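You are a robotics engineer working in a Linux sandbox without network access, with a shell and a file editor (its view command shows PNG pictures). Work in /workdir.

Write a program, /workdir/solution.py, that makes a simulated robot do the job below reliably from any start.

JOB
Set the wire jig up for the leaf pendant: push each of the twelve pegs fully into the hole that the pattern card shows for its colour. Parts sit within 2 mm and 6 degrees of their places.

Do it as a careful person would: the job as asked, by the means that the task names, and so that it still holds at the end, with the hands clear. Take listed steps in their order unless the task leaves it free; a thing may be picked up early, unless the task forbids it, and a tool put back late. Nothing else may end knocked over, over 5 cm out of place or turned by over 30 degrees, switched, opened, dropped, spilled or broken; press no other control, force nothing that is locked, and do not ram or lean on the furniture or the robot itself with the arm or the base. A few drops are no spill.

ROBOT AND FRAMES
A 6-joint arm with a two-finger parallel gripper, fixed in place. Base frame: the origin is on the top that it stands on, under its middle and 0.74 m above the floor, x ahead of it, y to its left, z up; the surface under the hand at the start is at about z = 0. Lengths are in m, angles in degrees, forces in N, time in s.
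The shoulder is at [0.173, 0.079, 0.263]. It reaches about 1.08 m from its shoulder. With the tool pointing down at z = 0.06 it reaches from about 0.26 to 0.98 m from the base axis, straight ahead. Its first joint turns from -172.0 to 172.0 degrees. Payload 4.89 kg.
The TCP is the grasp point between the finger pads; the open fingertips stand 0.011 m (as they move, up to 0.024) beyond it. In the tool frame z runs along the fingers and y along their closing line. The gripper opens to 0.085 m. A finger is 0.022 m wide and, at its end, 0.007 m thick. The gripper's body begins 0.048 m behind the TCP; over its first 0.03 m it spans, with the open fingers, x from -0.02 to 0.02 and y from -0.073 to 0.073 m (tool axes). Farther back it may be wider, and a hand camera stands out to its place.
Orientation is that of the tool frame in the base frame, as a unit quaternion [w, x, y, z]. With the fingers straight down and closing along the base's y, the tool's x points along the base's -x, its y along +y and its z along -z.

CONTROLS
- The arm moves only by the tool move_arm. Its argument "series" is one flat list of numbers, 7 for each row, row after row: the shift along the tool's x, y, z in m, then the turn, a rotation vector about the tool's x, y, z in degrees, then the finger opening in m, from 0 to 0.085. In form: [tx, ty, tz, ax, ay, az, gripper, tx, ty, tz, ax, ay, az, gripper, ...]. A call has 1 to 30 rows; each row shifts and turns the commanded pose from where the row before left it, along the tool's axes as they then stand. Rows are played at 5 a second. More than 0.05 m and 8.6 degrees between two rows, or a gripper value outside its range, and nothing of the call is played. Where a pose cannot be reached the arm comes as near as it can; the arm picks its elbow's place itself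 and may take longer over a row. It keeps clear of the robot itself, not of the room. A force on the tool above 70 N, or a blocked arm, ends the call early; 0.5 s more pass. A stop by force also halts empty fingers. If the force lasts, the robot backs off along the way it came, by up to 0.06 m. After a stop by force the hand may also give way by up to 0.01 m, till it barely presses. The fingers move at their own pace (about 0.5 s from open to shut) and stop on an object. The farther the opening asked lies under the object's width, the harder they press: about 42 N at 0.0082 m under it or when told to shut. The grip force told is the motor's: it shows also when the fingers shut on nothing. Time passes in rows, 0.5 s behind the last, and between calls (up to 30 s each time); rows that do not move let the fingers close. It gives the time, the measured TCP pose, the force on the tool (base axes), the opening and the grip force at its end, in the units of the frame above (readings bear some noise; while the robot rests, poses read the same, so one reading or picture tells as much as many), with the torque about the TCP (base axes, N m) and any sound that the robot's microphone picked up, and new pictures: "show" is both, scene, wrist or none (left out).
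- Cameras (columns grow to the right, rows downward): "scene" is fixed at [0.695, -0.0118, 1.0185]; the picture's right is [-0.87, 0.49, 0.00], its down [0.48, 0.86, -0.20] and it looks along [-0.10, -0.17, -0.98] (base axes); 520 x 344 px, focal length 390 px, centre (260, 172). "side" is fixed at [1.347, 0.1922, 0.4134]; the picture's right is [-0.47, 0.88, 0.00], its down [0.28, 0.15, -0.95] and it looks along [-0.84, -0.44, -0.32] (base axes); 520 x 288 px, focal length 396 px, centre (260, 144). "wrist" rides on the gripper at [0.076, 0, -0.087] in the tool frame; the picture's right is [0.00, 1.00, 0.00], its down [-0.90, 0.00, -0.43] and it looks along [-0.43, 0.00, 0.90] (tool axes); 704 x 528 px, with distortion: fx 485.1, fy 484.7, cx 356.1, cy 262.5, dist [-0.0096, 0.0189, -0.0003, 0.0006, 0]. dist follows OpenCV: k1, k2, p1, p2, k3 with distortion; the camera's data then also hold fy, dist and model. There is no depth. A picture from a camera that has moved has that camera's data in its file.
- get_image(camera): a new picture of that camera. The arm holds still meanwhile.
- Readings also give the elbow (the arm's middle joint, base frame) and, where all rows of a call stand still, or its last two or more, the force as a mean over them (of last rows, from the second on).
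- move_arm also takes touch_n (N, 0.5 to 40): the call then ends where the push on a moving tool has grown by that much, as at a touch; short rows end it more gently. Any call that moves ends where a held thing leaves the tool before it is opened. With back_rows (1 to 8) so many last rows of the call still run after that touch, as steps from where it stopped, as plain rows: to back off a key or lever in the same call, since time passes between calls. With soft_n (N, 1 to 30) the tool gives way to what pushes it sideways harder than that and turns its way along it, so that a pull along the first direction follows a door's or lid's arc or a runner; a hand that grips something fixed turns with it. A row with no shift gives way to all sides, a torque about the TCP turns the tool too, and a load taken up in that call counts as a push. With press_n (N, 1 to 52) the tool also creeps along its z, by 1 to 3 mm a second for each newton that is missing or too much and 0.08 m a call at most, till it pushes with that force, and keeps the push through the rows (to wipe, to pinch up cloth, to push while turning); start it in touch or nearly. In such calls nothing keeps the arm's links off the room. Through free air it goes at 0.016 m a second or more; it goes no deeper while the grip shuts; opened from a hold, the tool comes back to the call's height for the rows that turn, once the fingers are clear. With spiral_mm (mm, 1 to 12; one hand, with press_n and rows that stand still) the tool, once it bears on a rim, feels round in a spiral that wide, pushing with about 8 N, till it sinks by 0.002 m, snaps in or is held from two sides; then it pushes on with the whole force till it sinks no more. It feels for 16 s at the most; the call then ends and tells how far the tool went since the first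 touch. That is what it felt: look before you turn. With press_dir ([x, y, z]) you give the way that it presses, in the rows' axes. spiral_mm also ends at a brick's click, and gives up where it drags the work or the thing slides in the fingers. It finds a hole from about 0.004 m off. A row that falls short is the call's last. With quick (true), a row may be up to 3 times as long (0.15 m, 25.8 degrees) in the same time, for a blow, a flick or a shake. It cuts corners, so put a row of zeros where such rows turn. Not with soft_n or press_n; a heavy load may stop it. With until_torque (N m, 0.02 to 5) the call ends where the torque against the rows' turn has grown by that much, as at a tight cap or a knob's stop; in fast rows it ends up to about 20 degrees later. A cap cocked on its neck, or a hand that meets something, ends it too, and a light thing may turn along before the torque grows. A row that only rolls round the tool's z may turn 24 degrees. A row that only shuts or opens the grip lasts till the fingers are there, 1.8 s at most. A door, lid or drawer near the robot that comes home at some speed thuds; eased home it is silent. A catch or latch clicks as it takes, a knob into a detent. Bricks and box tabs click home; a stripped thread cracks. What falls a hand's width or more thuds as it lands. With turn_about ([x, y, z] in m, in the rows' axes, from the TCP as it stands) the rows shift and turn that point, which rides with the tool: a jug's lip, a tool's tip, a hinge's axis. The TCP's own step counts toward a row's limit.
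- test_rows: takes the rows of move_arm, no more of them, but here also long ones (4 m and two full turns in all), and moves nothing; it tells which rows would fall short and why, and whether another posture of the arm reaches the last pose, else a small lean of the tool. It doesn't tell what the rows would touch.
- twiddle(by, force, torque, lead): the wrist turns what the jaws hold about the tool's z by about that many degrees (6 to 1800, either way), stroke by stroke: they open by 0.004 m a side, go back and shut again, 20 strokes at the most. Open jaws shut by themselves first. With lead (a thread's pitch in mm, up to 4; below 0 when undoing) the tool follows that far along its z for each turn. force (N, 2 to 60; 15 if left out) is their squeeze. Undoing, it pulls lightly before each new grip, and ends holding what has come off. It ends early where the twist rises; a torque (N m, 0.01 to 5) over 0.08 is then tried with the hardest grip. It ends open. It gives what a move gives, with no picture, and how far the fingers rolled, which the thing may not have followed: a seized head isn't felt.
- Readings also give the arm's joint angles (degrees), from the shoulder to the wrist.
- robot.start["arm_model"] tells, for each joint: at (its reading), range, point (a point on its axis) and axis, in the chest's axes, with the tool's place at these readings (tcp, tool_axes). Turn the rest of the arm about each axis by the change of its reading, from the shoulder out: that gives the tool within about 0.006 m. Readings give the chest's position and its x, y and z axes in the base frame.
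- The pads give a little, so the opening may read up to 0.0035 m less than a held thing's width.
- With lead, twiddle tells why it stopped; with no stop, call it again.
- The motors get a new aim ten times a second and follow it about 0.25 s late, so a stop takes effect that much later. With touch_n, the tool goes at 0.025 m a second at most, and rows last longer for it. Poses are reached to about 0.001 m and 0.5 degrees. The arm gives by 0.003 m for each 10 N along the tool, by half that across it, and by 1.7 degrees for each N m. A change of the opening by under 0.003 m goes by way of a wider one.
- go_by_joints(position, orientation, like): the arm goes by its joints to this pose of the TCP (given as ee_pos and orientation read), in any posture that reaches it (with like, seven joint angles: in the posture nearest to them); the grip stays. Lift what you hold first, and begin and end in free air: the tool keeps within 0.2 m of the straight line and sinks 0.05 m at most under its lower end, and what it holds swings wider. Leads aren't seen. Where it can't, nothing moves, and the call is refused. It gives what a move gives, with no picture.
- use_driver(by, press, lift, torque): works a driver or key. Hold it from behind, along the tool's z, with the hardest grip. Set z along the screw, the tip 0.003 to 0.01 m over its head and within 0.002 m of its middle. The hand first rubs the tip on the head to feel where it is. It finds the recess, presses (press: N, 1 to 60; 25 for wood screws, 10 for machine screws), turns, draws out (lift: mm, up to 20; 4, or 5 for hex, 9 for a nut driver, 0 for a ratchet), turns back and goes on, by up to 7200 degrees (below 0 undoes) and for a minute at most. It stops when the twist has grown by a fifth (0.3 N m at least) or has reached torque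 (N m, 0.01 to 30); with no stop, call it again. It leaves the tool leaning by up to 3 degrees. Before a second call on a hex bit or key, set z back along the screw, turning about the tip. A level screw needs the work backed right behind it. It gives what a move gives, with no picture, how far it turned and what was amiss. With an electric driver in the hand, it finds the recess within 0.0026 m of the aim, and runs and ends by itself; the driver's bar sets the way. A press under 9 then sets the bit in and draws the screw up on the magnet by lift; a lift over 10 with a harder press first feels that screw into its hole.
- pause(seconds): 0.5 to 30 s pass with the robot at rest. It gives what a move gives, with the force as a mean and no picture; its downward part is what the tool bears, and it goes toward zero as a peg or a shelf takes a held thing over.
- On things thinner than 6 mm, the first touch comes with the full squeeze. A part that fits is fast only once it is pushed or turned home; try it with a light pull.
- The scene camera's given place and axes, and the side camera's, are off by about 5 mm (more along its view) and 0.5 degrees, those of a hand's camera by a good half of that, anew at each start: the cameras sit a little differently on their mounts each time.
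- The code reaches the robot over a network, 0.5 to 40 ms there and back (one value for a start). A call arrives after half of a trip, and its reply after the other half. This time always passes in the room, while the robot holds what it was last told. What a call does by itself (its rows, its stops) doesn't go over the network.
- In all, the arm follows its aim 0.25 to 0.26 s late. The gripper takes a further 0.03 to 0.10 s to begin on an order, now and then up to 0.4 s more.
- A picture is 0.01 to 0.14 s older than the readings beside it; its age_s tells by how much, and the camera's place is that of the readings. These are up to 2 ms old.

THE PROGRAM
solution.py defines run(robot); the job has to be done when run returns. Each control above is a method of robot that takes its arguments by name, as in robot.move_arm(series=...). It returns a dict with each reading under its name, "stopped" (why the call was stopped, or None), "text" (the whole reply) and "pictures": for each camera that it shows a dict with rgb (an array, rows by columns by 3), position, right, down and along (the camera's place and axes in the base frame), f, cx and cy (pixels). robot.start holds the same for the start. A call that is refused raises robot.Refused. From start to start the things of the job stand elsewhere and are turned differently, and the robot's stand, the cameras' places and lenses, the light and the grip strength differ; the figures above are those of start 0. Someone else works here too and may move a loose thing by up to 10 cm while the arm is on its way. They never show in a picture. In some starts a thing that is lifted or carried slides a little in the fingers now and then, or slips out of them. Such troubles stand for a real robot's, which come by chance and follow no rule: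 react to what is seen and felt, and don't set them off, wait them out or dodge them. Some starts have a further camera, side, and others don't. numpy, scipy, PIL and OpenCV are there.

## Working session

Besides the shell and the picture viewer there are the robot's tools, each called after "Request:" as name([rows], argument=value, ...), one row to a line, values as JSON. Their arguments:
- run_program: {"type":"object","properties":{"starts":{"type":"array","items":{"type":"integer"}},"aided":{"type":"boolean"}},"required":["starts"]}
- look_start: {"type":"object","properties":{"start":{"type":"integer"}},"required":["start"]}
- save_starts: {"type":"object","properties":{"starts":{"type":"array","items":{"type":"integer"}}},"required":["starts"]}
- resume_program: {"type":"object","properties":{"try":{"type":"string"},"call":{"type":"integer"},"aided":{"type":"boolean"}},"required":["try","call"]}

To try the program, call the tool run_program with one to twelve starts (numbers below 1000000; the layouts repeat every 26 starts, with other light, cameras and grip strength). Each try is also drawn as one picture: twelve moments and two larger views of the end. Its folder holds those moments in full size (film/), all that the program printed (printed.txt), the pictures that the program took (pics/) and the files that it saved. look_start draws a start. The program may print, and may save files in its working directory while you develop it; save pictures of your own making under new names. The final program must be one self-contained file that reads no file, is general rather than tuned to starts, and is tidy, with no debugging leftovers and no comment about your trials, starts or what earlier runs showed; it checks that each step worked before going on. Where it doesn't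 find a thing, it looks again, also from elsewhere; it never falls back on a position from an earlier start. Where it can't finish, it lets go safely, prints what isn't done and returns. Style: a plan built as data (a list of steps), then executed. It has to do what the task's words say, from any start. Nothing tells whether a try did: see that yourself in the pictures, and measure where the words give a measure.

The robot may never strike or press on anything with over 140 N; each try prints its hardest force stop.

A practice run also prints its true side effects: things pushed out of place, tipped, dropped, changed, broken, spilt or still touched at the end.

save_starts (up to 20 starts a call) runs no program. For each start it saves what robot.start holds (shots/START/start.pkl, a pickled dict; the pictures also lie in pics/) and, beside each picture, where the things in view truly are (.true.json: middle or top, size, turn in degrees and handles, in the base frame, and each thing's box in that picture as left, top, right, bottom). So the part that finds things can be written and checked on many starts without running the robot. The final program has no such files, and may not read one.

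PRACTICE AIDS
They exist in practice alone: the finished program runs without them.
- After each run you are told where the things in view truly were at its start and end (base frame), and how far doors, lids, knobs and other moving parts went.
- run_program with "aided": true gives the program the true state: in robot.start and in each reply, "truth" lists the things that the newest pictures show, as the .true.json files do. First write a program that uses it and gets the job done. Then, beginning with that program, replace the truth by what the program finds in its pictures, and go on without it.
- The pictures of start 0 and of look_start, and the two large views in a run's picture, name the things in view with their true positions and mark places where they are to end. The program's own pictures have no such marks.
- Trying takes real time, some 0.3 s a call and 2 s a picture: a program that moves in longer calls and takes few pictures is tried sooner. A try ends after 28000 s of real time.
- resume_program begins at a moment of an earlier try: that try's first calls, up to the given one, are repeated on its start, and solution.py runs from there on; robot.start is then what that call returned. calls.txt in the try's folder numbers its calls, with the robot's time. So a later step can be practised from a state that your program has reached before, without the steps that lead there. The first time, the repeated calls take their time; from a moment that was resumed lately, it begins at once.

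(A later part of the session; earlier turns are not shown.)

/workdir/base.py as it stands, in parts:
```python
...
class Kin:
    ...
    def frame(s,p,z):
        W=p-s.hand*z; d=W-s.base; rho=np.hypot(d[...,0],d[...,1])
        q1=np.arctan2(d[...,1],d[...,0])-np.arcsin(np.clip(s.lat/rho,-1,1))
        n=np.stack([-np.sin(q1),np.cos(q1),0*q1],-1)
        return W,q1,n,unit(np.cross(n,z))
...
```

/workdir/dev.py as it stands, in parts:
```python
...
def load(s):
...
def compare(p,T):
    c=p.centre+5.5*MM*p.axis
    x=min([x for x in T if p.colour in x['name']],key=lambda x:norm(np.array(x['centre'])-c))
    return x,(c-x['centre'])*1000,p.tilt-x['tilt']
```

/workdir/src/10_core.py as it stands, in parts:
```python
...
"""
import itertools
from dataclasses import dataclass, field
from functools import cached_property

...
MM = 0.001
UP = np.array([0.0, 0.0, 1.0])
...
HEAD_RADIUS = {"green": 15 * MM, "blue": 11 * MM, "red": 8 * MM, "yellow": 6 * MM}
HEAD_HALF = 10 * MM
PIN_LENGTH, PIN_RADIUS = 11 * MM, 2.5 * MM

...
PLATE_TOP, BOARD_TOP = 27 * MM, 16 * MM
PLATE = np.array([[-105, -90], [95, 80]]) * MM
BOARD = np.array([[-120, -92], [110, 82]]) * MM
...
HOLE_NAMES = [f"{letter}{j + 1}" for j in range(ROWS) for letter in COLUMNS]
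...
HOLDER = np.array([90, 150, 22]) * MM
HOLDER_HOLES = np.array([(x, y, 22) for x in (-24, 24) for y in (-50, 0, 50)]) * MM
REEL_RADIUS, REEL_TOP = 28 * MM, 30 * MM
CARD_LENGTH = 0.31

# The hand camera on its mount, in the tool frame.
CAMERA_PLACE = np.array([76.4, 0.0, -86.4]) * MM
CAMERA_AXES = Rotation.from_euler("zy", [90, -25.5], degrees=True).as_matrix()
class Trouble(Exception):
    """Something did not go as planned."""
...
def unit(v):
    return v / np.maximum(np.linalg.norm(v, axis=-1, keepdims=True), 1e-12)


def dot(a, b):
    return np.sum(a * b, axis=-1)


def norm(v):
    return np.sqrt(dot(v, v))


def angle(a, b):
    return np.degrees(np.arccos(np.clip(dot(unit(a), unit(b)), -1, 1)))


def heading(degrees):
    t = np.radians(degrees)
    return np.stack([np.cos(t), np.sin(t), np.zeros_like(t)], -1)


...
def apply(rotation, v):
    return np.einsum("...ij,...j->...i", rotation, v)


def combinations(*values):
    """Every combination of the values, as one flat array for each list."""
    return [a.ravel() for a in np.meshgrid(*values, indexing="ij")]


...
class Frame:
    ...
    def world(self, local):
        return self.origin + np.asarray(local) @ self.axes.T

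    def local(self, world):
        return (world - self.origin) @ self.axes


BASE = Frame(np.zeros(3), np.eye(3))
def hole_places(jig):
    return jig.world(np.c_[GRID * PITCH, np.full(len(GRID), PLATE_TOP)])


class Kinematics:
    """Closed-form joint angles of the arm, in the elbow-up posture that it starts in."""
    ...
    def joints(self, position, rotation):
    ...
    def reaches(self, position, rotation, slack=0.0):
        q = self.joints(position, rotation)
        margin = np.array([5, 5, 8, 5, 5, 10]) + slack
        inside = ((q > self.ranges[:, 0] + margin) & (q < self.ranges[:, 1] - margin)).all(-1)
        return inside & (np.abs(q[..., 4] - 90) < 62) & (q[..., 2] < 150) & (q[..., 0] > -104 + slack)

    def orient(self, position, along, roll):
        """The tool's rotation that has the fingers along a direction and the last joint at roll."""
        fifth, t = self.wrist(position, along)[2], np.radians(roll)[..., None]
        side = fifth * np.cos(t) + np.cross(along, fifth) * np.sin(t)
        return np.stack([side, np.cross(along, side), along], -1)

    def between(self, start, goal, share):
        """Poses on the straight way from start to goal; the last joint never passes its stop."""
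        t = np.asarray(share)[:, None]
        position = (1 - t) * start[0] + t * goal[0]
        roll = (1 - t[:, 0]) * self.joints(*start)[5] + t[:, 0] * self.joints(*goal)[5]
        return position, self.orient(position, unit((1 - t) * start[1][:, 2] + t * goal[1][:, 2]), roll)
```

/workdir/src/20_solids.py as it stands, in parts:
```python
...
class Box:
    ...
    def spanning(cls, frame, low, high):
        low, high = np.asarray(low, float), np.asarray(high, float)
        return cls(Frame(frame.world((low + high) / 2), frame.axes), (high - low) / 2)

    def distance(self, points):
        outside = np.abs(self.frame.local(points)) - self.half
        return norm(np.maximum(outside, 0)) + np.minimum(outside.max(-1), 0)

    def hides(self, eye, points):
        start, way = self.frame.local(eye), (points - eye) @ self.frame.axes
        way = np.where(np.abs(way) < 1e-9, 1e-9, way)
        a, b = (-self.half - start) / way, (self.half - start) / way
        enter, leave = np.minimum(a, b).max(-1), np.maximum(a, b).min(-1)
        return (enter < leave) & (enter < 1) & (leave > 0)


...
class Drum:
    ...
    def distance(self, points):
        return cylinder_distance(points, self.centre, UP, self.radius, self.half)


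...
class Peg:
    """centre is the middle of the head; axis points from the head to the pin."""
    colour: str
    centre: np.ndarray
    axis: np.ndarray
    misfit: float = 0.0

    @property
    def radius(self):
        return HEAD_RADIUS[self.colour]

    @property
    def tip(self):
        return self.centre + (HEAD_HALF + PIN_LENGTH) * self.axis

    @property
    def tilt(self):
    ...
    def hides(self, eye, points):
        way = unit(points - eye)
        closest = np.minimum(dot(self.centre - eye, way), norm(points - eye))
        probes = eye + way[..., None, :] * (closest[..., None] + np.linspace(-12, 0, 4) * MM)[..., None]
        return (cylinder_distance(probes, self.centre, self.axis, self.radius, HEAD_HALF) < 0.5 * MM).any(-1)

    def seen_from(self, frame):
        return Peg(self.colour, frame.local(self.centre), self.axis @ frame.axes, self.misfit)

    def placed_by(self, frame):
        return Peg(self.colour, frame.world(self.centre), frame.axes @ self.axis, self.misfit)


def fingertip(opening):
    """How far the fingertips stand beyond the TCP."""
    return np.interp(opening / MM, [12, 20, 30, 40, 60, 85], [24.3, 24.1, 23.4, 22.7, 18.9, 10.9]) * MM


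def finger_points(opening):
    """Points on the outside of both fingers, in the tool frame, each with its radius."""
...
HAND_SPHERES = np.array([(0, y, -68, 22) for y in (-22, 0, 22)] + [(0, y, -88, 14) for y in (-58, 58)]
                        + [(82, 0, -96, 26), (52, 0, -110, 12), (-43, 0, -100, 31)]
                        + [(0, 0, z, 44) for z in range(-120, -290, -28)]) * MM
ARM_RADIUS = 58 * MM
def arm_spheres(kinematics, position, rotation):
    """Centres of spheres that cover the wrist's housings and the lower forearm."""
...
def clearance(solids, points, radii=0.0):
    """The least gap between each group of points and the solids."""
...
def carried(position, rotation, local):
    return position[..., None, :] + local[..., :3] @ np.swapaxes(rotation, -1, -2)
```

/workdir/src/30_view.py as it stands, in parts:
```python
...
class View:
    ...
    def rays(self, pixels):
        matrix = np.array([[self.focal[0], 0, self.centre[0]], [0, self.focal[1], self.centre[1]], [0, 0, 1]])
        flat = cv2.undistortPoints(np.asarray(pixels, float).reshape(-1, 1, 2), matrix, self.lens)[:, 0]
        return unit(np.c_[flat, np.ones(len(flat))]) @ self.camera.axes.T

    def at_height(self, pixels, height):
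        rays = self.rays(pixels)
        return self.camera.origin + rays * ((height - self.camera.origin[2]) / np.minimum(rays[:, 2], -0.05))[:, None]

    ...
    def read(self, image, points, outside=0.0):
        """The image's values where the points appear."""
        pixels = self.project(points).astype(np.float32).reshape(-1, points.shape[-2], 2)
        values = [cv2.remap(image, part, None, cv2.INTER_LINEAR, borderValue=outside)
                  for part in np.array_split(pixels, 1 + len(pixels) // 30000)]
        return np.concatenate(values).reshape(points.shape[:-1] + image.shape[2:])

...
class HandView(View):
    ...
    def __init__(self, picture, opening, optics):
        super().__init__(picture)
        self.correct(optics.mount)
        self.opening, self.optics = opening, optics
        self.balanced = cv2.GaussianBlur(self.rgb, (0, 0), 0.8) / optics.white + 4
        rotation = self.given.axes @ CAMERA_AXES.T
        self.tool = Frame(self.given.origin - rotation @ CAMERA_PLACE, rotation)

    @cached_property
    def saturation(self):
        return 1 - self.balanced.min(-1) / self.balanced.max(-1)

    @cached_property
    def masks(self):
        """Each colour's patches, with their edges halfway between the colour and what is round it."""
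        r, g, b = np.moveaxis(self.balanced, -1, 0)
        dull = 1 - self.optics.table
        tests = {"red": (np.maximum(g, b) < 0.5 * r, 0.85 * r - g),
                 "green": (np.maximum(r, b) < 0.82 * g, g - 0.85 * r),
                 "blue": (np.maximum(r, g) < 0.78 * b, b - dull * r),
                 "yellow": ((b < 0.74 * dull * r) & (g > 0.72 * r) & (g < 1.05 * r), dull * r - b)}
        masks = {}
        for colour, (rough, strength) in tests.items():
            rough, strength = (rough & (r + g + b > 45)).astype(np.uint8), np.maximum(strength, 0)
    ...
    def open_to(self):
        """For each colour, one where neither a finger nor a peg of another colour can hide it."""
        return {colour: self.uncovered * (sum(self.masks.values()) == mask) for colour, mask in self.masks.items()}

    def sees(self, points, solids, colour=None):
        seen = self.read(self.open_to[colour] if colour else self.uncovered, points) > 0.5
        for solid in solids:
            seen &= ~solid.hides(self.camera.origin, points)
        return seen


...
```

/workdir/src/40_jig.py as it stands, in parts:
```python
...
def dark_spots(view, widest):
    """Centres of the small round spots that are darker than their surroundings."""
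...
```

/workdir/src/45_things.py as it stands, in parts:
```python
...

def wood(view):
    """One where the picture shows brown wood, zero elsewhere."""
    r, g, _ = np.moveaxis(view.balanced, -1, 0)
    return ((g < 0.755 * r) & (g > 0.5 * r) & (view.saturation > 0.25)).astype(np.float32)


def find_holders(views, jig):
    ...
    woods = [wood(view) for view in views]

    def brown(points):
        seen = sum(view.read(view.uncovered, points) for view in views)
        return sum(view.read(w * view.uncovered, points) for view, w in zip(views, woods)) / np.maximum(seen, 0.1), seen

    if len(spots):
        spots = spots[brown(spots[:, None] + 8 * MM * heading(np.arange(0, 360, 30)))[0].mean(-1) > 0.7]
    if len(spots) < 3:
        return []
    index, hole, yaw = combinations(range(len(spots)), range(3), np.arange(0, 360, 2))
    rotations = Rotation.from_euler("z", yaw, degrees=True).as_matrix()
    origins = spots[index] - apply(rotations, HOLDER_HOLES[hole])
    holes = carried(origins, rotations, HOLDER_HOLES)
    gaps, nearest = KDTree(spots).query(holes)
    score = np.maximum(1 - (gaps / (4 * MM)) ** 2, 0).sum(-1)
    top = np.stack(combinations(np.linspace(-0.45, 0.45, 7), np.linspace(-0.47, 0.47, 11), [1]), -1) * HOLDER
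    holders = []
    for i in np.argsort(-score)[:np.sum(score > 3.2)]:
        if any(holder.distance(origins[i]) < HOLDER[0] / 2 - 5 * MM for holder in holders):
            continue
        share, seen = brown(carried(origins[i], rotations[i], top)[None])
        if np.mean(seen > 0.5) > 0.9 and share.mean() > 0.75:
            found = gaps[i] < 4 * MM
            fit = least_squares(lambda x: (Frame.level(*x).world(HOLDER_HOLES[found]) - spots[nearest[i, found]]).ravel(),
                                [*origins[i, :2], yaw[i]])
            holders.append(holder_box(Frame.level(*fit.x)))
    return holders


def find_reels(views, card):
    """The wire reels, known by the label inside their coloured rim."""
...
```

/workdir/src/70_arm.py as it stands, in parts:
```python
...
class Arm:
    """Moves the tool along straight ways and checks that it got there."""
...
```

```bash
cd /workdir; cat > src/50_pegs.py <<'E'


# ---------------------------------------------------------------- finding pegs
# A peg's pose is five numbers: the middle of the head, then the heading and the slope of the axis in radians.

def pose_axis(poses):
    swing, slope = poses[..., 3], poses[..., 4]
    return np.stack([np.cos(swing) * np.cos(slope), np.sin(swing) * np.cos(slope), np.sin(slope)], -1)


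def outline(centre, axis, radius, eye):
    """Points round the silhouette of a head: the near rim, the far rim and both sides."""
    radius, half = radius - ROUNDING, HEAD_HALF - ROUNDING
    offset = eye - centre
    along = dot(offset, axis)[..., None]
    toward = offset - along * axis
    spread = np.arccos(np.minimum(radius / np.maximum(norm(toward), 1e-9), 1))[..., None]
    rim, side = np.linspace(-1, 1, 12), np.linspace(-0.6, 0.6, 4)
    around = np.concatenate([np.pi + (np.pi - spread) * rim, spread * rim, spread + 0 * side, -spread + 0 * side], -1)
    level = np.where(spread > 0, np.r_[np.ones(12), -np.ones(12), side, side], 1) * np.sign(along)
    toward, axis = unit(toward)[..., None, :], axis[..., None, :]
    return (centre[..., None, :] + half * level[..., None] * axis
            + radius * (np.cos(around)[..., None] * toward + np.sin(around)[..., None] * np.cross(axis, toward)))


def edge_gaps(views, colour, centre, axis, boxes=None):
    """How far outside the colour's patches the outlines lie; given the boxes, also which points can be seen."""
    gaps, seen = [], []
    for view in views:
        points = outline(centre, axis, HEAD_RADIUS[colour], view.camera.origin)
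        scale = np.abs(view.camera.local(centre)[..., 2:]) / view.focal[0]
        gaps.append(view.read(view.edges[colour], points, 99) * scale)
        if boxes is not None:
            seen.append(view.sees(points, boxes, colour) | (gaps[-1] < -0.5 * MM))
    return np.concatenate(gaps, -1), np.concatenate(seen, -1) if seen else None


def miss(gaps, tolerance=0.8 * MM):
    """Near zero for a point on an edge, near one for a point far from it."""
    return gaps ** 2 / (gaps ** 2 + tolerance ** 2)


def agreement(views, colour, centre, axis, boxes):
    """The mean miss of the visible outline, and how many whole outlines that is."""
    gaps, seen = edge_gaps(views, colour, centre, axis, boxes)
    return (seen * miss(gaps)).sum(-1) / np.maximum(seen.sum(-1), 1), seen.mean(-1) * len(views)


def fit_poses(views, colour, poses, free, boxes, stiffness=0.0):
    """Move the free parts of many poses at once until their outlines lie on the colour's edges."""
    steps, first = np.array([0.3 * MM] * 3 + [0.02] * 2), poses
    spring = np.ones(5) * stiffness * steps[0] ** 2
    for tolerance in np.array([4, 4, 3, 2, 1.5, 1, 0.8, 0.8]) * MM:
        gaps, seen = edge_gaps(views, colour, poses[:, :3], pose_axis(poses), boxes)
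        nudged = poses[:, None] + np.diag(steps)
        slopes = (edge_gaps(views, colour, nudged[..., :3], pose_axis(nudged))[0] - gaps[:, None]) * free[..., None]
        weighted = slopes * (seen * (1 - miss(gaps, tolerance)) ** 2)[:, None]
        normal = weighted @ np.swapaxes(slopes, 1, 2) + np.diag(spring + (0.1 * MM) ** 2)
        pull = weighted @ gaps[..., None] + (spring * (poses - first) / steps)[..., None]
        poses = poses - steps * np.clip(np.linalg.solve(normal, pull)[..., 0], -12, 12)
    return poses


def refit(views, peg, free, boxes, stiffness=0.0):
    """The peg moved to where the views show it."""
    pose = np.r_[peg.centre, np.arctan2(peg.axis[1], peg.axis[0]), np.arcsin(np.clip(peg.axis[2], -1, 1))]
    poses = fit_poses(views, peg.colour, pose[None], np.array([free]), boxes, stiffness)
    misfit, support = agreement(views, peg.colour, poses[:, :3], pose_axis(poses), boxes)
    return Peg(peg.colour, poses[0, :3], pose_axis(poses)[0], misfit[0], support[0])


def floor_under(points, boxes):
    """The height of the level surface below each point."""
    floor = np.zeros(points.shape[:-1])
    for box in boxes:
        over = (np.abs(box.frame.local(points)) < box.half)[..., :2].all(-1) & (box.frame.axes[2, 2] > 0.99)
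        floor = np.where(over, np.maximum(floor, box.frame.origin[2] + box.half[2]), floor)
    return floor


def first_guesses(views, colour, boxes, region):
    """Poses that could cause the colour's patches (standing, lying or leaning), and their free parts."""
    radius, upright = HEAD_RADIUS[colour], [0, -np.pi / 2]
    states = ([(height, *upright, 1, 1, 0, 0, 0) for height in (HEAD_HALF + PIN_LENGTH, HEAD_HALF)]
              + [(radius, swing, 0, 1, 1, 0, 1, 0) for swing in np.arange(4) * np.pi / 4]
              + [(radius + 8 * MM, swing, -0.7, 1, 1, 1, 1, 1) for swing in np.arange(5) * np.pi / 2.5])
    guesses = {}
    for view in views:
        size = view.focal[0] * radius / view.camera.origin[2]
        depth, pixels = -view.edges[colour] * view.uncovered, []
        while len(pixels) < 80 and depth.max() > 0.4 * size:
            pixels.append(cv2.minMaxLoc(depth)[3])
            cv2.circle(depth, pixels[-1], int(1.3 * size), 0, -1)
        floors = (0, BOARD_TOP, HOLDER[2], PLATE_TOP) if pixels else ()
        for floor, (number, state) in itertools.product(floors, enumerate(states)):
            centres = view.at_height(pixels, floor + state[0])
            possible = region(centres) & view.sees(centres[None], boxes)[0]
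            if floor:
                possible &= np.abs(floor_under(centres, boxes) - floor) < 1 * MM
            for other in views:
                inside = other.read(other.edges[colour], centres[None])[0] < 0.4 * size
                possible &= inside | ~other.sees(centres[None], boxes, colour)[0]
            for centre in centres[possible]:
                guesses.setdefault((number, *np.round(centre / (4 * MM))), np.r_[centre, state[1:]])
    guesses = np.reshape(list(guesses.values()), (-1, 10))
    return guesses[:, :5], guesses[:, 5:]


def pin_contrast(peg, views, boxes):
    """How much greyer or, before white, darker the pin's place is than its sides; None where it is hidden."""
    line = peg.centre + (HEAD_HALF + np.linspace(2.5, 9, 8)[:, None] * MM) * peg.axis
    contrasts = []
    for view in views:
        eye = view.camera.origin
        aside = 4.5 * MM * unit(np.cross(peg.axis, peg.centre - eye))
        points = np.stack([line, line + aside, line - aside])
        saturation, light = view.read(view.saturation, points), view.read(view.balanced.mean(-1), points, 1)
        sides = np.where(saturation[1:] > 0.15, saturation[1:] - saturation[0], 1 - light[0] / light[1:])
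        front = line + PIN_RADIUS * unit(eye - line)
        contrasts += list(np.maximum(sides.min(0), 0)[view.sees(front[None], boxes)[0] & ~peg.hides(eye, front)])
    return np.mean(contrasts) if len(contrasts) > 2 else None


def with_pin(peg, views, boxes):
    """The peg with its axis toward the end that has the pin."""
    ends, evidence = [peg, replace(peg, axis=-peg.axis)], []
    for end in ends:
        contrast = pin_contrast(end, views, boxes)
        impossible = end.tip[2] < -3 * MM or end.lowest > floor_under(end.centre, boxes) + 6 * MM
        evidence.append((0.0 if contrast is None else contrast - 0.06) - impossible)
    return replace(ends[int(np.argmax(evidence))], pin_known=abs(evidence[0] - evidence[1]) > 0.04)


def find_pegs(views, boxes, region, known=()):
    """The pegs within the region that the views show, apart from the known ones."""
    pegs = list(known)
    for colour, radius in HEAD_RADIUS.items():
        poses, free = first_guesses(views, colour, boxes, region)
        if not len(poses):
            continue
        poses = fit_poses(views, colour, poses, free, boxes)
        centres, axes = poses[:, :3], pose_axis(poses)
        misfit, support = agreement(views, colour, centres, axes, boxes)
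        merit = support * (1 - 1.4 * misfit - 0.2 * free[:, 2])
        inside = [view.read(view.edges[colour], centres[None], 99)[0] < 0 for view in views]
        for i in np.argsort(-merit)[:np.sum(merit > 0.25)]:
            rays = [(view.camera.origin, unit(centres[i] - view.camera.origin)) for view, hit in zip(views, inside) if hit[i]]
            unexplained = any(all(norm(np.cross(peg.centre - eye, way)) > radius + 2 * MM for peg in pegs if peg.colour == colour)
                              for eye, way in rays)
            if unexplained and all(peg.distance(centres[i]) > 0.6 * min(radius, HEAD_HALF) for peg in pegs):
                pegs.append(with_pin(Peg(colour, centres[i], axes[i], misfit[i], support[i]), views, boxes))
    return pegs[len(known):]
E
cat > src/55_table.py <<'E'


# ---------------------------------------------------------------- what is on the table

@dataclass
class Table:
    jig: Frame
    card: Box = None
    holders: list = field(default_factory=list)
    reels: list = field(default_factory=list)
    loose: list = field(default_factory=list)
    seated: dict = field(default_factory=dict)
    bare: list = field(default_factory=list)

    @property
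    def boxes(self):
        jig = [Box.spanning(self.jig, [*low, 0], [*high, top]) for (low, high), top in ((PLATE, PLATE_TOP), (BOARD, BOARD_TOP))]
        return jig + self.holders + ([self.card] if self.card else [])

    @property
    def unseen(self):
        """The space behind the jig that no picture has shown to be free."""
        back = PLATE[1, 1] + 0.04
        spans = [((0.43, back), (1, 1), 0.3), ((-1, back), (-0.43, 1), 0.3)] if self.card else [((-1, back), (1, 1), 0.3)]
        return [Box.spanning(self.jig, [*low, 0], [*high, top]) for low, high, top in spans + [((-1, back + 0.18), (1, 1), 1.5)]]

    def solids(self, but=None):
        return self.boxes + self.unseen + self.reels + [peg for peg in self.loose + list(self.seated.values()) if peg is not but]

    def seat(self, hole, colour):
        """The peg as it stands when it is fully home."""
        return Peg(colour, hole_places(self.jig)[HOLE_NAMES.index(hole)] + HEAD_HALF * UP, -UP)

    def note_holders(self, views):
        found = find_holders(views, self.jig)
        self.holders = found + [old for old in self.holders if not self.gone(old, views)
                                and all(new.distance(old.frame.origin) > 0.04 for new in found)]

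    @staticmethod
    def gone(holder, views):
        share, seen = wood_share(views, holder.frame.world(HOLDER_TOP)[None])
        return seen.sum() > 20 and share[seen].mean() < 0.6

    def note_pegs(self, views, centre, reach):
        """Bring the loose pegs within reach of the centre up to date; gives those that the views show."""
        def region(points):
            return (norm(points - centre) < reach) & (clearance(self.reels, points[:, None]) > 2 * MM)

        def still_there(peg):
            point = peg.centre[None, None]
            lost = [view.sees(point, self.boxes, peg.colour) & (view.read(view.edges[peg.colour], point) > 3) for view in views]
            return not np.any(lost) and all(new.distance(peg.centre) > 3 * MM for new in found)

        found = find_pegs(views, self.boxes, region, list(self.seated.values()))
        self.loose = found + [peg for peg in self.loose if norm(peg.centre - centre) > reach + 0.02 or still_there(peg)]
        return found

    def note_bare_places(self, views):
        """Places before the jig with nothing but table top all round."""
        places = self.jig.world(np.stack(combinations(np.arange(-0.15, 0.16, 0.05), np.arange(-0.27, -0.14, 0.04), [0]), -1))
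        rings = places[:, None] + np.vstack([radius * heading(np.arange(0, 360, 20)) for radius in (0.02, 0.05)])
        plain = sum(view.read(view.uncovered * (np.abs(view.saturation - view.optics.table) < 0.1), rings) for view in views)
        self.bare = list(places[(plain > 0.5).mean(-1) > 0.95]) or self.bare
E
cat > src/60_plan.py <<'E'


# ---------------------------------------------------------------- choosing poses

def ranked(promise, judge, batch=100):
    """Indices from the best down. judge gives the true scores of a batch, which never exceed their promise."""
    order, waiting = np.argsort(-promise)[:np.isfinite(promise).sum()], []
    for first in range(0, len(order), batch):
        part, rest = order[first:first + batch], order[first + batch:]
        waiting = sorted(waiting + [(score, i) for score, i in zip(judge(part), part) if np.isfinite(score)])
        while waiting and (not len(rest) or waiting[-1][0] >= promise[rest[0]]):
            yield waiting.pop()[1]


def squeeze(gap, ample=5 * MM, least=1.2 * MM):
    """The cost of passing something by a small gap."""
    return np.where(gap < least, np.inf, 0.25 * (np.maximum(ample - gap, 0) / MM) ** 2)


def hold_table():
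    """Ways for a head to lie between the pads: the axis' angle to the fingers, its middle, and how firm that is."""
    slant, x, z = combinations(np.arange(-170, 181, 10), np.arange(-15, 15.1, 2.5) * MM, np.arange(10, 34.1, 1.5) * MM)
    centre = np.stack([x, 0 * x, z], -1)
    axis = np.stack([np.sin(np.radians(slant)), 0 * x, np.cos(np.radians(slant))], -1)
    line = centre[:, None] + axis[:, None] * np.arange(-9.5, 10)[:, None] * MM
    firmness = np.clip(np.minimum(PAD_HALF - np.abs(line[..., 0]), fingertip(0.02) - line[..., 2]) / (4 * MM), 0, 1).sum(-1)
    return [values[firmness > 2.5] for values in (slant, centre, axis, firmness)]


def headroom(centre, axis):
    """How far the fingertips stay above the plate when a peg held like this is home."""
    corners = np.array([[x, 0, fingertip(0.02)] for x in (-PAD_HALF, PAD_HALF)])
    return HEAD_HALF - dot(corners - centre[..., None, :], axis[..., None, :]).max(-1)


def tool_poses(peg, centre, axis, spin):
    """Tool poses that have the peg at this centre and axis in the hand, spun about the peg's axis."""
    level = unit(np.cross(UP, peg.axis)) if abs(peg.axis[2]) < 0.999 else np.cross(peg.axis, [1.0, 0, 0])
    t = np.radians(spin)[..., None]
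    closing = np.cos(t) * unit(level) + np.sin(t) * np.cross(peg.axis, unit(level))
    across = np.cross(closing, peg.axis)
    sine, cosine = axis[..., :1], axis[..., 2:]
    rotation = np.stack([sine * peg.axis + cosine * across, closing, cosine * peg.axis - sine * across], -1)
    return peg.centre - apply(rotation, centre), rotation


def tool_rotation(yaw, lean=0.0, toward=0.0):
    """The fingers down, the camera looking toward yaw; then leant so that the fingers point toward a heading."""
    ahead = heading(yaw)
    level = np.stack([-ahead, np.cross(UP, ahead), -UP + 0 * ahead], -1)
    return Rotation.from_rotvec(heading(toward - 90) * np.radians(lean)[..., None]).as_matrix() @ level


def raised(pose, height):
    return pose[0] + height * UP, pose[1]


@dataclass
class Grasp:
    pose: tuple
    opening: float
    direct: bool


class Planner:
    """Chooses poses that the arm can reach without touching anything."""

    def __init__(self, arm, table):
        self.arm, self.kinematics, self.table = arm, arm.kinematics, table
        self.holds = hold_table()

    def finger_room(self, position, rotation, opening, solids):
        points = finger_points(opening)
        return clearance(solids, carried(position, rotation, points), points[:, 3])

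    def body_room(self, position, rotation, solids):
        solids = solids + [Box.spanning(BASE, [-2, -2, -1], [2, 2, 0])]
        return np.minimum(clearance(solids, carried(position, rotation, HAND_SPHERES), HAND_SPHERES[:, 3] + 2 * MM),
                          clearance(solids, arm_spheres(self.kinematics, position, rotation), ARM_RADIUS + 10 * MM))

    def room(self, position, rotation, opening, solids):
        return np.minimum(self.finger_room(position, rotation, opening, solids), self.body_room(position, rotation, solids))

    def wrist_turn(self, position, rotation):
        return np.abs(self.kinematics.joints(position, rotation)[..., 5] - self.kinematics.joints(*self.arm.aim)[5])

    def route(self, goal, held=None):
        """Poses that lead to the goal: straight if that is free, else over the top or by way of the jig's front."""
        start, solids = self.arm.aim, self.table.solids()
        front = self.table.jig.world([0, -0.15, 0.3])
        front = front, self.kinematics.orient(front, -UP, (self.kinematics.joints(*start)[5] + self.kinematics.joints(*goal)[5]) / 2)
        ways = [[goal]] + [[raised(start, height), raised(goal, height), goal] for height in (0.03, 0.08, 0.16)]
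        ways += [[raised(start, height), front, raised(goal, height), goal] for height in (0.0, 0.05, 0.12)]
        best, best_way = 0.0, None
        for way in ways:
            legs = [self.kinematics.between(a, b, np.linspace(0, 1, 25)) for a, b in zip([start] + way, way)]
            position, rotation = (np.concatenate(parts) for parts in zip(*legs))
            gaps = self.room(position, rotation, self.arm.width, solids)
            if held:
                gaps = np.minimum(gaps, clearance(solids, carried(position, rotation, np.array([held.centre, held.tip])),
                                                  np.array([held.radius + 4 * MM, 6 * MM])))
            margin = gaps.min() - min(gaps[0], gaps[-1], 12 * MM) + 3 * MM
            reachable = self.kinematics.reaches(position, rotation, -3)
            if reachable[np.argmax(reachable):].all() and margin > 0:
                return way
        raise Trouble("there is no free way to the next pose")

    def viewpoints(self, target, pixels, distance, liking):
        """Poses, all turned alike, that show the target at these places of the picture (in focal lengths)."""
        yaw, lean, toward = combinations(np.arange(0, 360, 15), [0, 12, 25, 38], np.arange(0, 360, 45))
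        rotation = tool_rotation(*(self.table.jig.yaw * turned + values[(lean > 0) | (toward == 0)]
                                   for values, turned in ((yaw, 1), (lean, 0), (toward, 1))))
        rays = unit(np.c_[pixels, np.ones(len(pixels))]) @ CAMERA_AXES.T
        eyes = carried(target + 0 * rotation[..., 0], rotation, -distance * rays)
        position = eyes - apply(rotation, CAMERA_PLACE)[:, None]
        rotations = np.broadcast_to(rotation[:, None], position.shape + (3,))
        promise = np.where(self.kinematics.reaches(position, rotations, 2).all(-1), liking(position[:, 0], rotation, eyes), -np.inf)

        def judge(part):
            room = self.room(position[part], rotations[part], FULL_OPENING, self.table.solids()).min(-1)
            return np.where(room > 15 * MM, promise[part], -np.inf)

        for i in ranked(promise, judge, 10):
            return [(place, rotation[i]) for place in position[i]]
        raise Trouble("no pose can be reached that shows the place")

    def overview(self, target, pixel, distance, wanted):
        """The pose nearest to the wanted rotation that shows the target."""
        return self.viewpoints(target, [pixel], distance, lambda _, rotation, __: np.sum(rotation * wanted, axis=(1, 2)))[0]

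    def close_ups(self, peg, used_eyes):
        """Two poses that show the peg and its sides well, and from other directions than before."""
        probes = peg.centre + (peg.radius + 8 * MM) * heading(np.arange(0, 360, 45)) - 2 * MM * UP
        others = [solid for solid in self.table.boxes + self.table.loose + list(self.table.seated.values())
                  if 3 * MM < solid.distance(peg.centre) < 0.06]

        def liking(position, rotation, eyes):
            hidden = np.zeros(eyes.shape[:2] + (len(probes),), bool)
            for solid in others:
                hidden |= solid.hides(eyes[:, :, None], probes)
            score = -60 * hidden.mean((1, 2)) - 0.5 * np.abs(angle(eyes.mean(1) - peg.centre, UP) - 18)
            for eye in used_eyes:
                score += np.minimum(angle(eyes - peg.centre, eye - peg.centre), 25).mean(-1)
            return score - 0.3 * angle(rotation[..., 2], -UP) - 0.03 * self.wrist_turn(position, rotation)

        return self.viewpoints(peg.centre, [(-0.35, -0.12), (0.35, -0.12)], 0.22, liking)

    def release_pose(self, held, goals, spins):
        """The best tool pose that puts the held peg at one of the goals, and that goal; None if there is none."""
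        position, rotation = (np.concatenate(parts) for parts in zip(*(tool_poses(goal, held.centre, held.axis, spins) for goal in goals)))
        reachable = self.kinematics.reaches(position, rotation, 3) & self.kinematics.reaches(position + HOVER * UP, rotation, 3)
        turning = 0.004 * self.wrist_turn(position, rotation) + 0.02 * angle(rotation[..., 2], -UP)
        promise, solids = np.where(reachable, -turning, -np.inf), self.table.solids()
        pegs = [solid for solid in solids if not isinstance(solid, Box)]

        def judge(part):
            pose = position[part], rotation[part]
            beside = self.finger_room(*pose, 2 * held.radius + RELEASE, pegs + [self.table.card])
            return promise[part] - squeeze(np.minimum(beside, self.body_room(*pose, solids)), 10 * MM, 2 * MM) / 4

        for i in ranked(promise, judge):
            return (position[i], rotation[i]), goals[i // len(spins)]
        return None

    def insertion(self, held, seat):
        """The tool pose with the held peg home in its hole; None if it cannot go in as it is held."""
        if angle(held.axis, UP) > 53 or headroom(held.centre, held.axis) < -4 * MM:
            return None
        found = self.release_pose(held, [seat], np.arange(0, 360, 10))
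        return found and found[0]

    def resting(self, held):
        """The tool pose that sets the held peg down in the open, as near to pin-down as the hand can turn it."""
        slant, solids = angle(held.axis, UP), self.table.solids()
        places = sorted(self.table.bare, key=lambda place: -min(clearance(solids, place[None] + 0.01 * UP), 0.11)
                        + 0.05 * norm(place - self.table.jig.origin))[:3]
        if 35 < slant < 145:
            states, spins = [(held.radius, heading(swing)) for swing in np.arange(0, 360, 30)], np.array([0, 180])
        else:
            states, spins = [(HEAD_HALF + PIN_LENGTH, -UP) if slant < 90 else (HEAD_HALF, UP)], np.arange(0, 360, 30)
        goals = [Peg(held.colour, place + height * UP, axis) for place in places for height, axis in states]
        goals = [goal for goal in goals if len(states) == 1 or self.can_regrasp(goal)]
        return self.release_pose(held, goals, spins) if goals else None

    def can_regrasp(self, peg):
        slant = np.radians([40, 40])
        axis = np.stack([np.sin(slant), 0 * slant, np.cos(slant)], -1)
        position, rotation = tool_poses(peg, 0.02 * UP, axis, np.array([0, 180]))
        down = rotation[:, 2, 2] < 0
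        return (self.kinematics.reaches(position, rotation, 12) & self.kinematics.reaches(position + HOVER * UP, rotation, 12)
                & (self.body_room(position, rotation, self.table.solids()) > 4 * MM))[down].all()

    def grasp(self, peg, seat, jitter=0.0):
        """The best way to take the peg: straight on to its seat or, failing that, to an easier place."""
        slant, centre, axis, firmness = self.holds
        hold, spin = combinations(np.arange(len(slant)), np.arange(0, 360, 15))
        position, rotation = tool_poses(peg, centre[hold], axis[hold], spin)
        opening = 2 * peg.radius + GRASP_PLAY
        corners = np.array([(x, y * (opening[0] / 2 + 7 * MM), fingertip(2 * peg.radius)) for x in (-PAD_HALF, PAD_HALF) for y in (-1, 1)])
        lean, low = angle(rotation[..., 2], -UP), carried(position, rotation, corners)[..., 2].min(-1)
        hold, position, rotation, lean, low = (a[(lean < 56) & (low > 0.7 * MM)] for a in (hold, position, rotation, lean, low))

        spare, turn_left = headroom(centre, axis), np.abs(slant)
        direct = (turn_left <= 50) & (spare > -3 * MM)
        onward = np.where(direct, 0.03 * turn_left + 0.25 * np.maximum(3 - spare / MM, 0) + 0.5 * (spare < PUSH_ROOM),
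                          np.where((turn_left > 35) & (turn_left < 145), 6, 10))
        promise = (3 * np.log(np.minimum(firmness, 14)) - onward - 0.04 * np.abs(centre[:, 0]) / MM)[hold]
        promise -= 0.03 * lean + 1.4 * squeeze(low, 3 * MM, 0) + 0.003 * self.wrist_turn(position, rotation)
        promise -= jitter * np.random.random(len(hold))
        reachable = self.kinematics.reaches(position, rotation, 2) & self.kinematics.reaches(position + HOVER * UP, rotation, 2)
        promise[~reachable] = -np.inf
        solids, choice = self.table.solids(but=peg), np.zeros(len(hold), int)

        def judge(part):
            scores = promise[part] - squeeze(self.body_room(position[part], rotation[part], solids))
            free = np.isfinite(scores)
            pose = position[part[free]], rotation[part[free]]
            costs = np.array([squeeze(self.finger_room(*pose, width, solids)) + 0.6 * squeeze(play / 2, 6 * MM)
                              for width, play in zip(opening, GRASP_PLAY)])
            choice[part[free]] = costs.argmin(0)
            scores[free] -= costs.min(0)
            return scores

        tried = set()
        for i in ranked(promise, judge, 200):
            if hold[i] not in tried:
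                tried.add(hold[i])
                held = Peg(peg.colour, centre[hold[i]], axis[hold[i]])
                if self.insertion(held, seat) if direct[hold[i]] else self.resting(held):
                    return Grasp((position[i], rotation[i]), opening[choice[i]], direct[hold[i]])
        raise Trouble(f"the fingers cannot get at the {peg.colour} peg")
E
python3 - <<'E'
s=open('/workdir/src/10_core.py').read()
s=s.replace("from dataclasses import dataclass, field\n","from dataclasses import dataclass, field, replace\n").replace("import itertools\n","import copy\nimport itertools\n")
s=s.replace("HEAD_HALF = 10 * MM\n","HEAD_HALF, ROUNDING = 10 * MM, 0.3 * MM\n")
s=s.replace("REEL_RADIUS, REEL_TOP","HOLDER_TOP = np.array([(x, y, 1) for x in np.linspace(-0.45, 0.45, 7) for y in np.linspace(-0.47, 0.47, 11)]) * HOLDER\nREEL_RADIUS, REEL_TOP")
s=s.replace("""# The hand camera on its mount""","""# The gripper, and the room that it is given.
FULL_OPENING, PAD_HALF = 85 * MM, 11 * MM
GRASP_PLAY = np.array([13, 9, 6]) * MM
RELEASE, PUSH_ROOM, HOVER = 8 * MM, 2 * MM, 60 * MM

# The hand camera on its mount""")
open('/workdir/src/10_core.py','w').write(s)
s=open('/workdir/src/20_solids.py').read()
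s=s.replace("    misfit: float = 0.0\n","    misfit: float = 0.0\n    support: float = 0.0\n    pin_known: bool = True\n")
s=s.replace("return Peg(self.colour, frame.local(self.centre), self.axis @ frame.axes, self.misfit)","return replace(self, centre=frame.local(self.centre), axis=self.axis @ frame.axes)")
s=s.replace("return Peg(self.colour, frame.world(self.centre), frame.axes @ self.axis, self.misfit)","return replace(self, centre=frame.world(self.centre), axis=frame.axes @ self.axis)")
s=s.replace("probes = eye + way[..., None, :] *","probes = eye[..., None, :] + way[..., None, :] *")
open('/workdir/src/20_solids.py','w').write(s)
s=open('/workdir/src/45_things.py').read()
a=s.index('def wood(view)');b=s.index('    if len(spots) < 3')
s=s[:a]+'''def wood_share(views, points):
    """In what share of the views each point looks like brown wood, and whether any view shows it."""
    seen = sum(view.read(view.uncovered, points) for view in views)
    return sum(view.read(view.wood, points) for view in views) / np.maximum(seen, 0.1), seen > 0.5


def find_holders(views, jig):
    """The holders in the views, each found by the six holes in its brown top."""
    spots = np.vstack([view.at_height(dark_spots(view, 25), HOLDER[2]) for view in views])
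    spots = spots[(np.abs(jig.local(spots)[:, :2] - BOARD.mean(0)) > np.diff(BOARD, axis=0) / 2).any(-1)]
    if len(spots):
        spots = spots[wood_share(views, spots[:, None] + 8 * MM * heading(np.arange(0, 360, 30)))[0].mean(-1) > 0.7]
'''+s[b:]
s=s.replace("    top = np.stack(combinations(np.linspace(-0.45, 0.45, 7), np.linspace(-0.47, 0.47, 11), [1]), -1) * HOLDER\n","")
s=s.replace("share, seen = brown(carried(origins[i], rotations[i], top)[None])","share, seen = wood_share(views, carried(origins[i], rotations[i], HOLDER_TOP)[None])")
s=s.replace("if np.mean(seen > 0.5) > 0.9 and","if seen.mean() > 0.9 and")
s=s.replace("score > 3.2","score > 3.2 * min(len(views), 1)") if 0 else s
open('/workdir/src/45_things.py','w').write(s)
s=open('/workdir/src/30_view.py').read()
s=s.replace('''    @cached_property
    def edges''','''    @cached_property
    def wood(self):
        """One where brown wood is seen."""
        r, g, _ = np.moveaxis(self.balanced, -1, 0)
        return self.uncovered * ((g < 0.755 * r) & (g > 0.5 * r) & (self.saturation > 0.25))

    @cached_property
    def edges''')
s=s.replace('''    def sees(self, points, solids, colour=None):
        seen = self.read(self.open_to[colour] if colour else self.uncovered, points) > 0.5
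        for solid in solids:
            seen &= ~solid.hides(self.camera.origin, points)
        return seen
''','''    def sees(self, points, boxes, colour=None):
        seen = self.read(self.open_to[colour] if colour else self.uncovered, points) > 0.5
        for box in boxes:
            seen &= ~box.hides(self.camera.origin, points)
        return seen

    def in_hand(self):
        """The same picture in the tool's frame, for what lies between the pads."""
        view = copy.copy(self)
        view.camera = Frame(self.tool.local(self.camera.origin), self.tool.axes.T @ self.camera.axes)
        view.open_to = dict.fromkeys(HEAD_RADIUS, np.ones_like(self.uncovered))
        return view
''')
s=s.replace('''        matrix = np.array([[self.focal[0]''','''        if not len(pixels):
            return np.zeros((0, 3))
        matrix = np.array([[self.focal[0]''')
open('/workdir/src/30_view.py','w').write(s)
E
cat > t_plan.py <<'E'
exec(open('dev.py').read())
class R: pass
PAT=dict(F6='green',C7='blue',J7='blue',C4='red',J4='red',D2='red',H2='red',F9='yellow',F3='yellow',F1='yellow',A6='yellow',L6='yellow')
for s in map(int,sys.argv[1:]):
    jig,items,T,boxes=world(s)
    r=R();r.start=pickle.load(open(f'runs/007_start{s}/log.pkl','rb'))[0][1]
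    arm=Arm(r);S=[v for t,v in items if t=='survey']
    tb=Table(jig,boxes[2]);tb.note_holders(S);tb.reels=find_reels(S,tb.card);tb.note_bare_places(S)
    tb.note_pegs(S,jig.origin,0.5)
    print('==',s,len(tb.loose),len(tb.holders),len(tb.bare))
    pl=Planner(arm,tb)
    for p in tb.loose:
        x,e,dt=compare(p,T)
        t0=time.time()
        hole=[h for h,c in PAT.items() if c==p.colour][0]
        try:
            cu=pl.close_ups(p,[]);t1=time.time()
            g=pl.grasp(p,tb.seat(hole,p.colour));h=p.seen_from(Frame(*g.pose))
            txt=f"direct {g.direct} open {g.opening*1000:.0f} lean {angle(g.pose[1][:,2],-UP):.0f} slant {np.degrees(np.arctan2(h.axis[0],h.axis[2])):.0f} c {(h.centre*1000).round(1)} spare {headroom(h.centre,h.axis)*1000:.1f} room {pl.room(g.pose[0][None],g.pose[1][None],g.opening,tb.solids(p))[0]*1000:.1f}"
        except Trouble as ex: txt=str(ex)
        if p.tilt>3 or 'lean 0 slant 0' not in txt or norm(e)>2 or time.time()-t1>1: print(p.colour,jig.local(p.centre).round(2),'err',norm(e).round(1),'tilt',x['tilt'],round(p.tilt),round(p.misfit,2),txt,round(t1-t0,1),round(time.time()-t1,1))
E
python3 t_plan.py 2 3 4 6 12 16 22 25
```

```text
== 2 13 2 9
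red [ 0.25 -0.14  0.02] err 1.0 tilt 0 0 0.14 direct True open 29 lean 10 slant -10 c [-0.  0. 19.] spare 3.1 room 24.4 0.0 0.1
red [-0.04  0.12  0.01] err 1.3 tilt 90 90 0.38 direct False open 29 lean 0 slant 90 c [-0.  -0.  20.5] spare -1.0 room 20.5 0.0 0.2
red [ 0.42 -0.08  0.02] err 182.2 tilt 0 32 0.21 the fingers cannot get at the red peg 0.0 1.1
yellow [0.24 0.09 0.02] err 0.8 tilt 0 0 0.1 direct True open 25 lean 10 slant 10 c [ 0. -0. 19.] spare 3.1 room 15.7 0.0 0.1
== 3 13 2 7
blue [0.31 0.03 0.02] err 0.7 tilt 0 0 0.3 direct True open 35 lean 20 slant -20 c [-5.  0. 19.] spare 3.2 room 30.1 0.0 0.1
red [-0.19  0.1   0.02] err 1.1 tilt 0 0 0.23 direct True open 29 lean 20 slant -20 c [-5. -0. 19.] spare 3.2 room 20.6 0.0 0.1
red [ 0.19 -0.14  0.01] err 0.5 tilt 90 90 0.28 direct False open 29 lean 0 slant 90 c [-10.   0.  19.] spare -11.0 room 2.8 0.0 0.2
yellow [-0.23  0.1   0.01] err 0.6 tilt 90 90 0.37 the fingers cannot get at the yellow peg 0.0 0.0
yellow [-0.25 -0.08  0.03] err 66.5 tilt 0 90 0.37 direct True open 25 lean 42 slant 50 c [ 7.5  0.  25. ] spare 7.9 room 3.7 0.0 0.2
== 4 14 2 11
green [-0.25  0.07  0.02] err 1.0 tilt 91 90 0.3 direct False open 43 lean 18 slant 100 c [-0.  -0.  20.5] spare -0.2 room 5.3 0.0 0.2
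blue [ 0.06 -0.13  0.01] err 0.4 tilt 91 90 0.32 direct True open 35 lean 40 slant -50 c [-2.5  0.  23.5] spare 3.1 room 20.2 0.0 0.1
blue [ 0.13 -0.09  0.01] err 0.4 tilt 91 90 0.33 direct False open 35 lean 0 slant -90 c [ 5.  0. 19.] spare -6.0 room 5.6 0.0 0.2
red [0.05 0.12 0.01] err 0.5 tilt 90 90 0.43 direct False open 29 lean 0 slant 90 c [-0.  -0.  20.5] spare -1.0 room 10.2 0.0 0.2
red [ 0.13 -0.05  0.01] err 2.9 tilt 90 90 0.38 direct False open 29 lean 0 slant 90 c [-5.  0. 19.] spare -6.0 room 4.0 0.0 0.2
yellow [-0.29 -0.07  0.01] err 6.2 tilt 0 180 0.04 direct False open 25 lean 40 slant -140 c [ 5.  0. 19.] spare 3.6 room 5.2 0.0 0.2
yellow [-0.1  -0.09  0.01] err 181.1 tilt 0 149 0.32 the fingers cannot get at the yellow peg 0.0 0.8
yellow [ 0.17 -0.1   0.02] err 156.3 tilt 0 37 0.35 direct True open 25 lean 37 slant -0 c [-7.5 -0.  26.5] spare 12.4 room 2.3 0.0 3.0
== 6 12 2 7
blue [ 0.13 -0.01  0.01] err 0.9 tilt 91 90 0.37 direct False open 35 lean 0 slant -90 c [ 5. -0. 19.] spare -6.0 room 2.8 0.0 0.4
red [0.13 0.08 0.01] err 1.3 tilt 90 90 0.4 direct False open 29 lean 0 slant -90 c [12.5 -0.  20.5] spare -13.5 room 2.4 0.0 0.3
red [ 0.23 -0.15  0.02] err 0.8 tilt 0 0 0.1 direct True open 29 lean 10 slant -10 c [-0.  0. 19.] spare 3.1 room 6.4 0.0 0.1
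yellow [ 0.27 -0.1   0.02] err 0.8 tilt 0 0 0.14 direct True open 25 lean 10 slant -10 c [-0.  0. 19.] spare 3.1 room 9.5 0.0 0.1
== 12 13 2 7
blue [0.25 0.01 0.01] err 1.0 tilt 180 180 0.3 direct False open 35 lean 50 slant 130 c [-2.5  0.  22. ] spare 1.0 room 7.5 0.0 2.5
blue [-0.3   0.05  0.02] err 0.7 tilt 0 0 0.16 direct True open 35 lean 30 slant 30 c [ 2.5 -0.  20.5] spare 2.6 room 32.1 0.0 0.1
blue [ 0.42 -0.    0.01] err 167.7 tilt 180 90 0.61 the fingers cannot get at the blue peg 0.0 0.2
red [0.3  0.07 0.02] err 0.8 tilt 0 0 0.19 direct True open 29 lean 10 slant 10 c [-5.  0. 19.] spare 2.2 room 5.7 0.0 0.1
yellow [ 0.07 -0.12  0.01] err 0.8 tilt 90 90 0.3 direct False open 25 lean 0 slant 90 c [-0.  -0.  20.5] spare -1.0 room 11.3 0.0 0.2
== 16 14 2 7
red [ 0.41 -0.08  0.02] err 301.7 tilt 0 31 0.32 the fingers cannot get at the red peg 0.0 0.2
yellow [ 0.25 -0.14  0.02] err 0.7 tilt 0 0 0.1 direct True open 25 lean 20 slant -20 c [-5. -0. 19.] spare 3.2 room 11.0 0.0 0.1
yellow [ 0.25 -0.09  0.02] err 0.7 tilt 0 0 0.17 direct True open 25 lean 20 slant -20 c [-5.  0. 19.] spare 3.2 room 10.1 0.0 0.1
yellow [ 0.17 -0.1   0.01] err 80.0 tilt 0 39 0.29 direct True open 25 lean 42 slant -50 c [-12.5   0.   26.5] spare 12.7 room 1.4 0.0 1.0
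== 22 12 2 6
green [ 0.02 -0.12  0.02] err 0.7 tilt 40 44 0.26 direct True open 43 lean 34 slant 10 c [-0.  0. 19.] spare 3.1 room 8.0 0.0 0.1
red [0.26 0.02 0.02] err 1.0 tilt 0 0 0.17 direct True open 29 lean 20 slant -20 c [-5.  0. 19.] spare 3.2 room 35.0 0.0 0.1
red [0.   0.11 0.01] err 1.6 tilt 90 90 0.43 direct False open 29 lean 0 slant -90 c [ 0.   0.  20.5] spare -1.0 room 6.0 0.0 0.2
red [-0.3  -0.08  0.01] err 4.5 tilt 0 180 0.08 direct False open 29 lean 50 slant 130 c [-5.  0. 19.] spare 1.0 room 22.6 0.0 0.9
yellow [0.17 0.07 0.02] err 1.5 tilt 0 0 0.16 direct True open 25 lean 10 slant -10 c [ 0. -0. 19.] spare 3.1 room 40.0 0.0 0.1
== 25 13 2 6
blue [-0.06  0.14  0.01] err 0.3 tilt 62 64 0.39 direct False open 35 lean 6 slant 70 c [-0.  0. 19.] spare -2.1 room 5.5 0.0 0.2
blue [ 0.42 -0.    0.01] err 164.0 tilt 0 90 0.59 the fingers cannot get at the blue peg 0.0 0.1
red [0.21 0.12 0.02] err 0.6 tilt 0 0 0.14 direct True open 29 lean 10 slant 10 c [-0. -0. 19.] spare 3.1 room 5.4 0.0 0.1
red [-0.05 -0.13  0.01] err 1.0 tilt 90 90 0.23 direct False open 29 lean 0 slant -90 c [ 0.   0.  20.5] spare -1.0 room 17.3 0.0 0.2
red [-0.29 -0.06  0.01] err 5.9 tilt 0 180 0.08 direct False open 29 lean 0 slant 180 c [-0.  -0.  17.5] spare 16.6 room 28.0 0.0 7.5
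```

```bash
cd /workdir; cat > t_dbg.py <<'E'
exec(open('dev.py').read())
class R: pass
s=3
jig,items,T,boxes=world(s)
r=R();r.start=pickle.load(open(f'runs/007_start{s}/log.pkl','rb'))[0][1]
k=Kinematics(r.start);print(k.ranges,k.base,k.hand,k.offset,k.upper,k.fore,k.link,k.shoulder)
c=jig.world([-0.233,0.096,0.02]);print(c,norm(c[:2]-k.base[:2]))
for lean in (0,10,20,30,40,50):
    Rr=tool_rotation(np.array(jig.yaw+90),np.array(float(lean)),np.array(jig.yaw+90))
    print(lean,Rr[:,2],k.joints(c,Rr),k.reaches(c,Rr))
E
python3 t_dbg.py
```

```text
[[-170.  170.]
 [ -95.  112.]
 [   2.  164.]
 [ -66.  273.]
 [-170.  170.]
 [-175.  175.]] [0.06  0.    0.263] 0.2420901200000001 0.1339870170325276 0.42506294977415865 0.3919853598307733 0.1000422962544253 [-0.  0.]
[ 0.363 -0.964  0.02 ] 1.010925756035051
0 [ 0.  0. -1.] [-80.193  90.064   0.     90.064  90.     54.76 ] False
10 [-0.123 -0.123 -0.985] [-78.187  90.928   0.     96.448  98.352  56.363] False
20 [-0.242 -0.242 -0.94 ] [-76.159  92.254   0.    102.933 107.01   57.192] False
30 [-0.353 -0.354 -0.866] [-74.184  94.053   0.    109.798 115.87   57.131] False
40 [-0.454 -0.455 -0.766] [-72.34   96.318   0.    117.424 124.802  55.93 ] False
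50 [-0.541 -0.542 -0.643] [-70.703  99.019   0.    126.392 133.628  53.115] False
```

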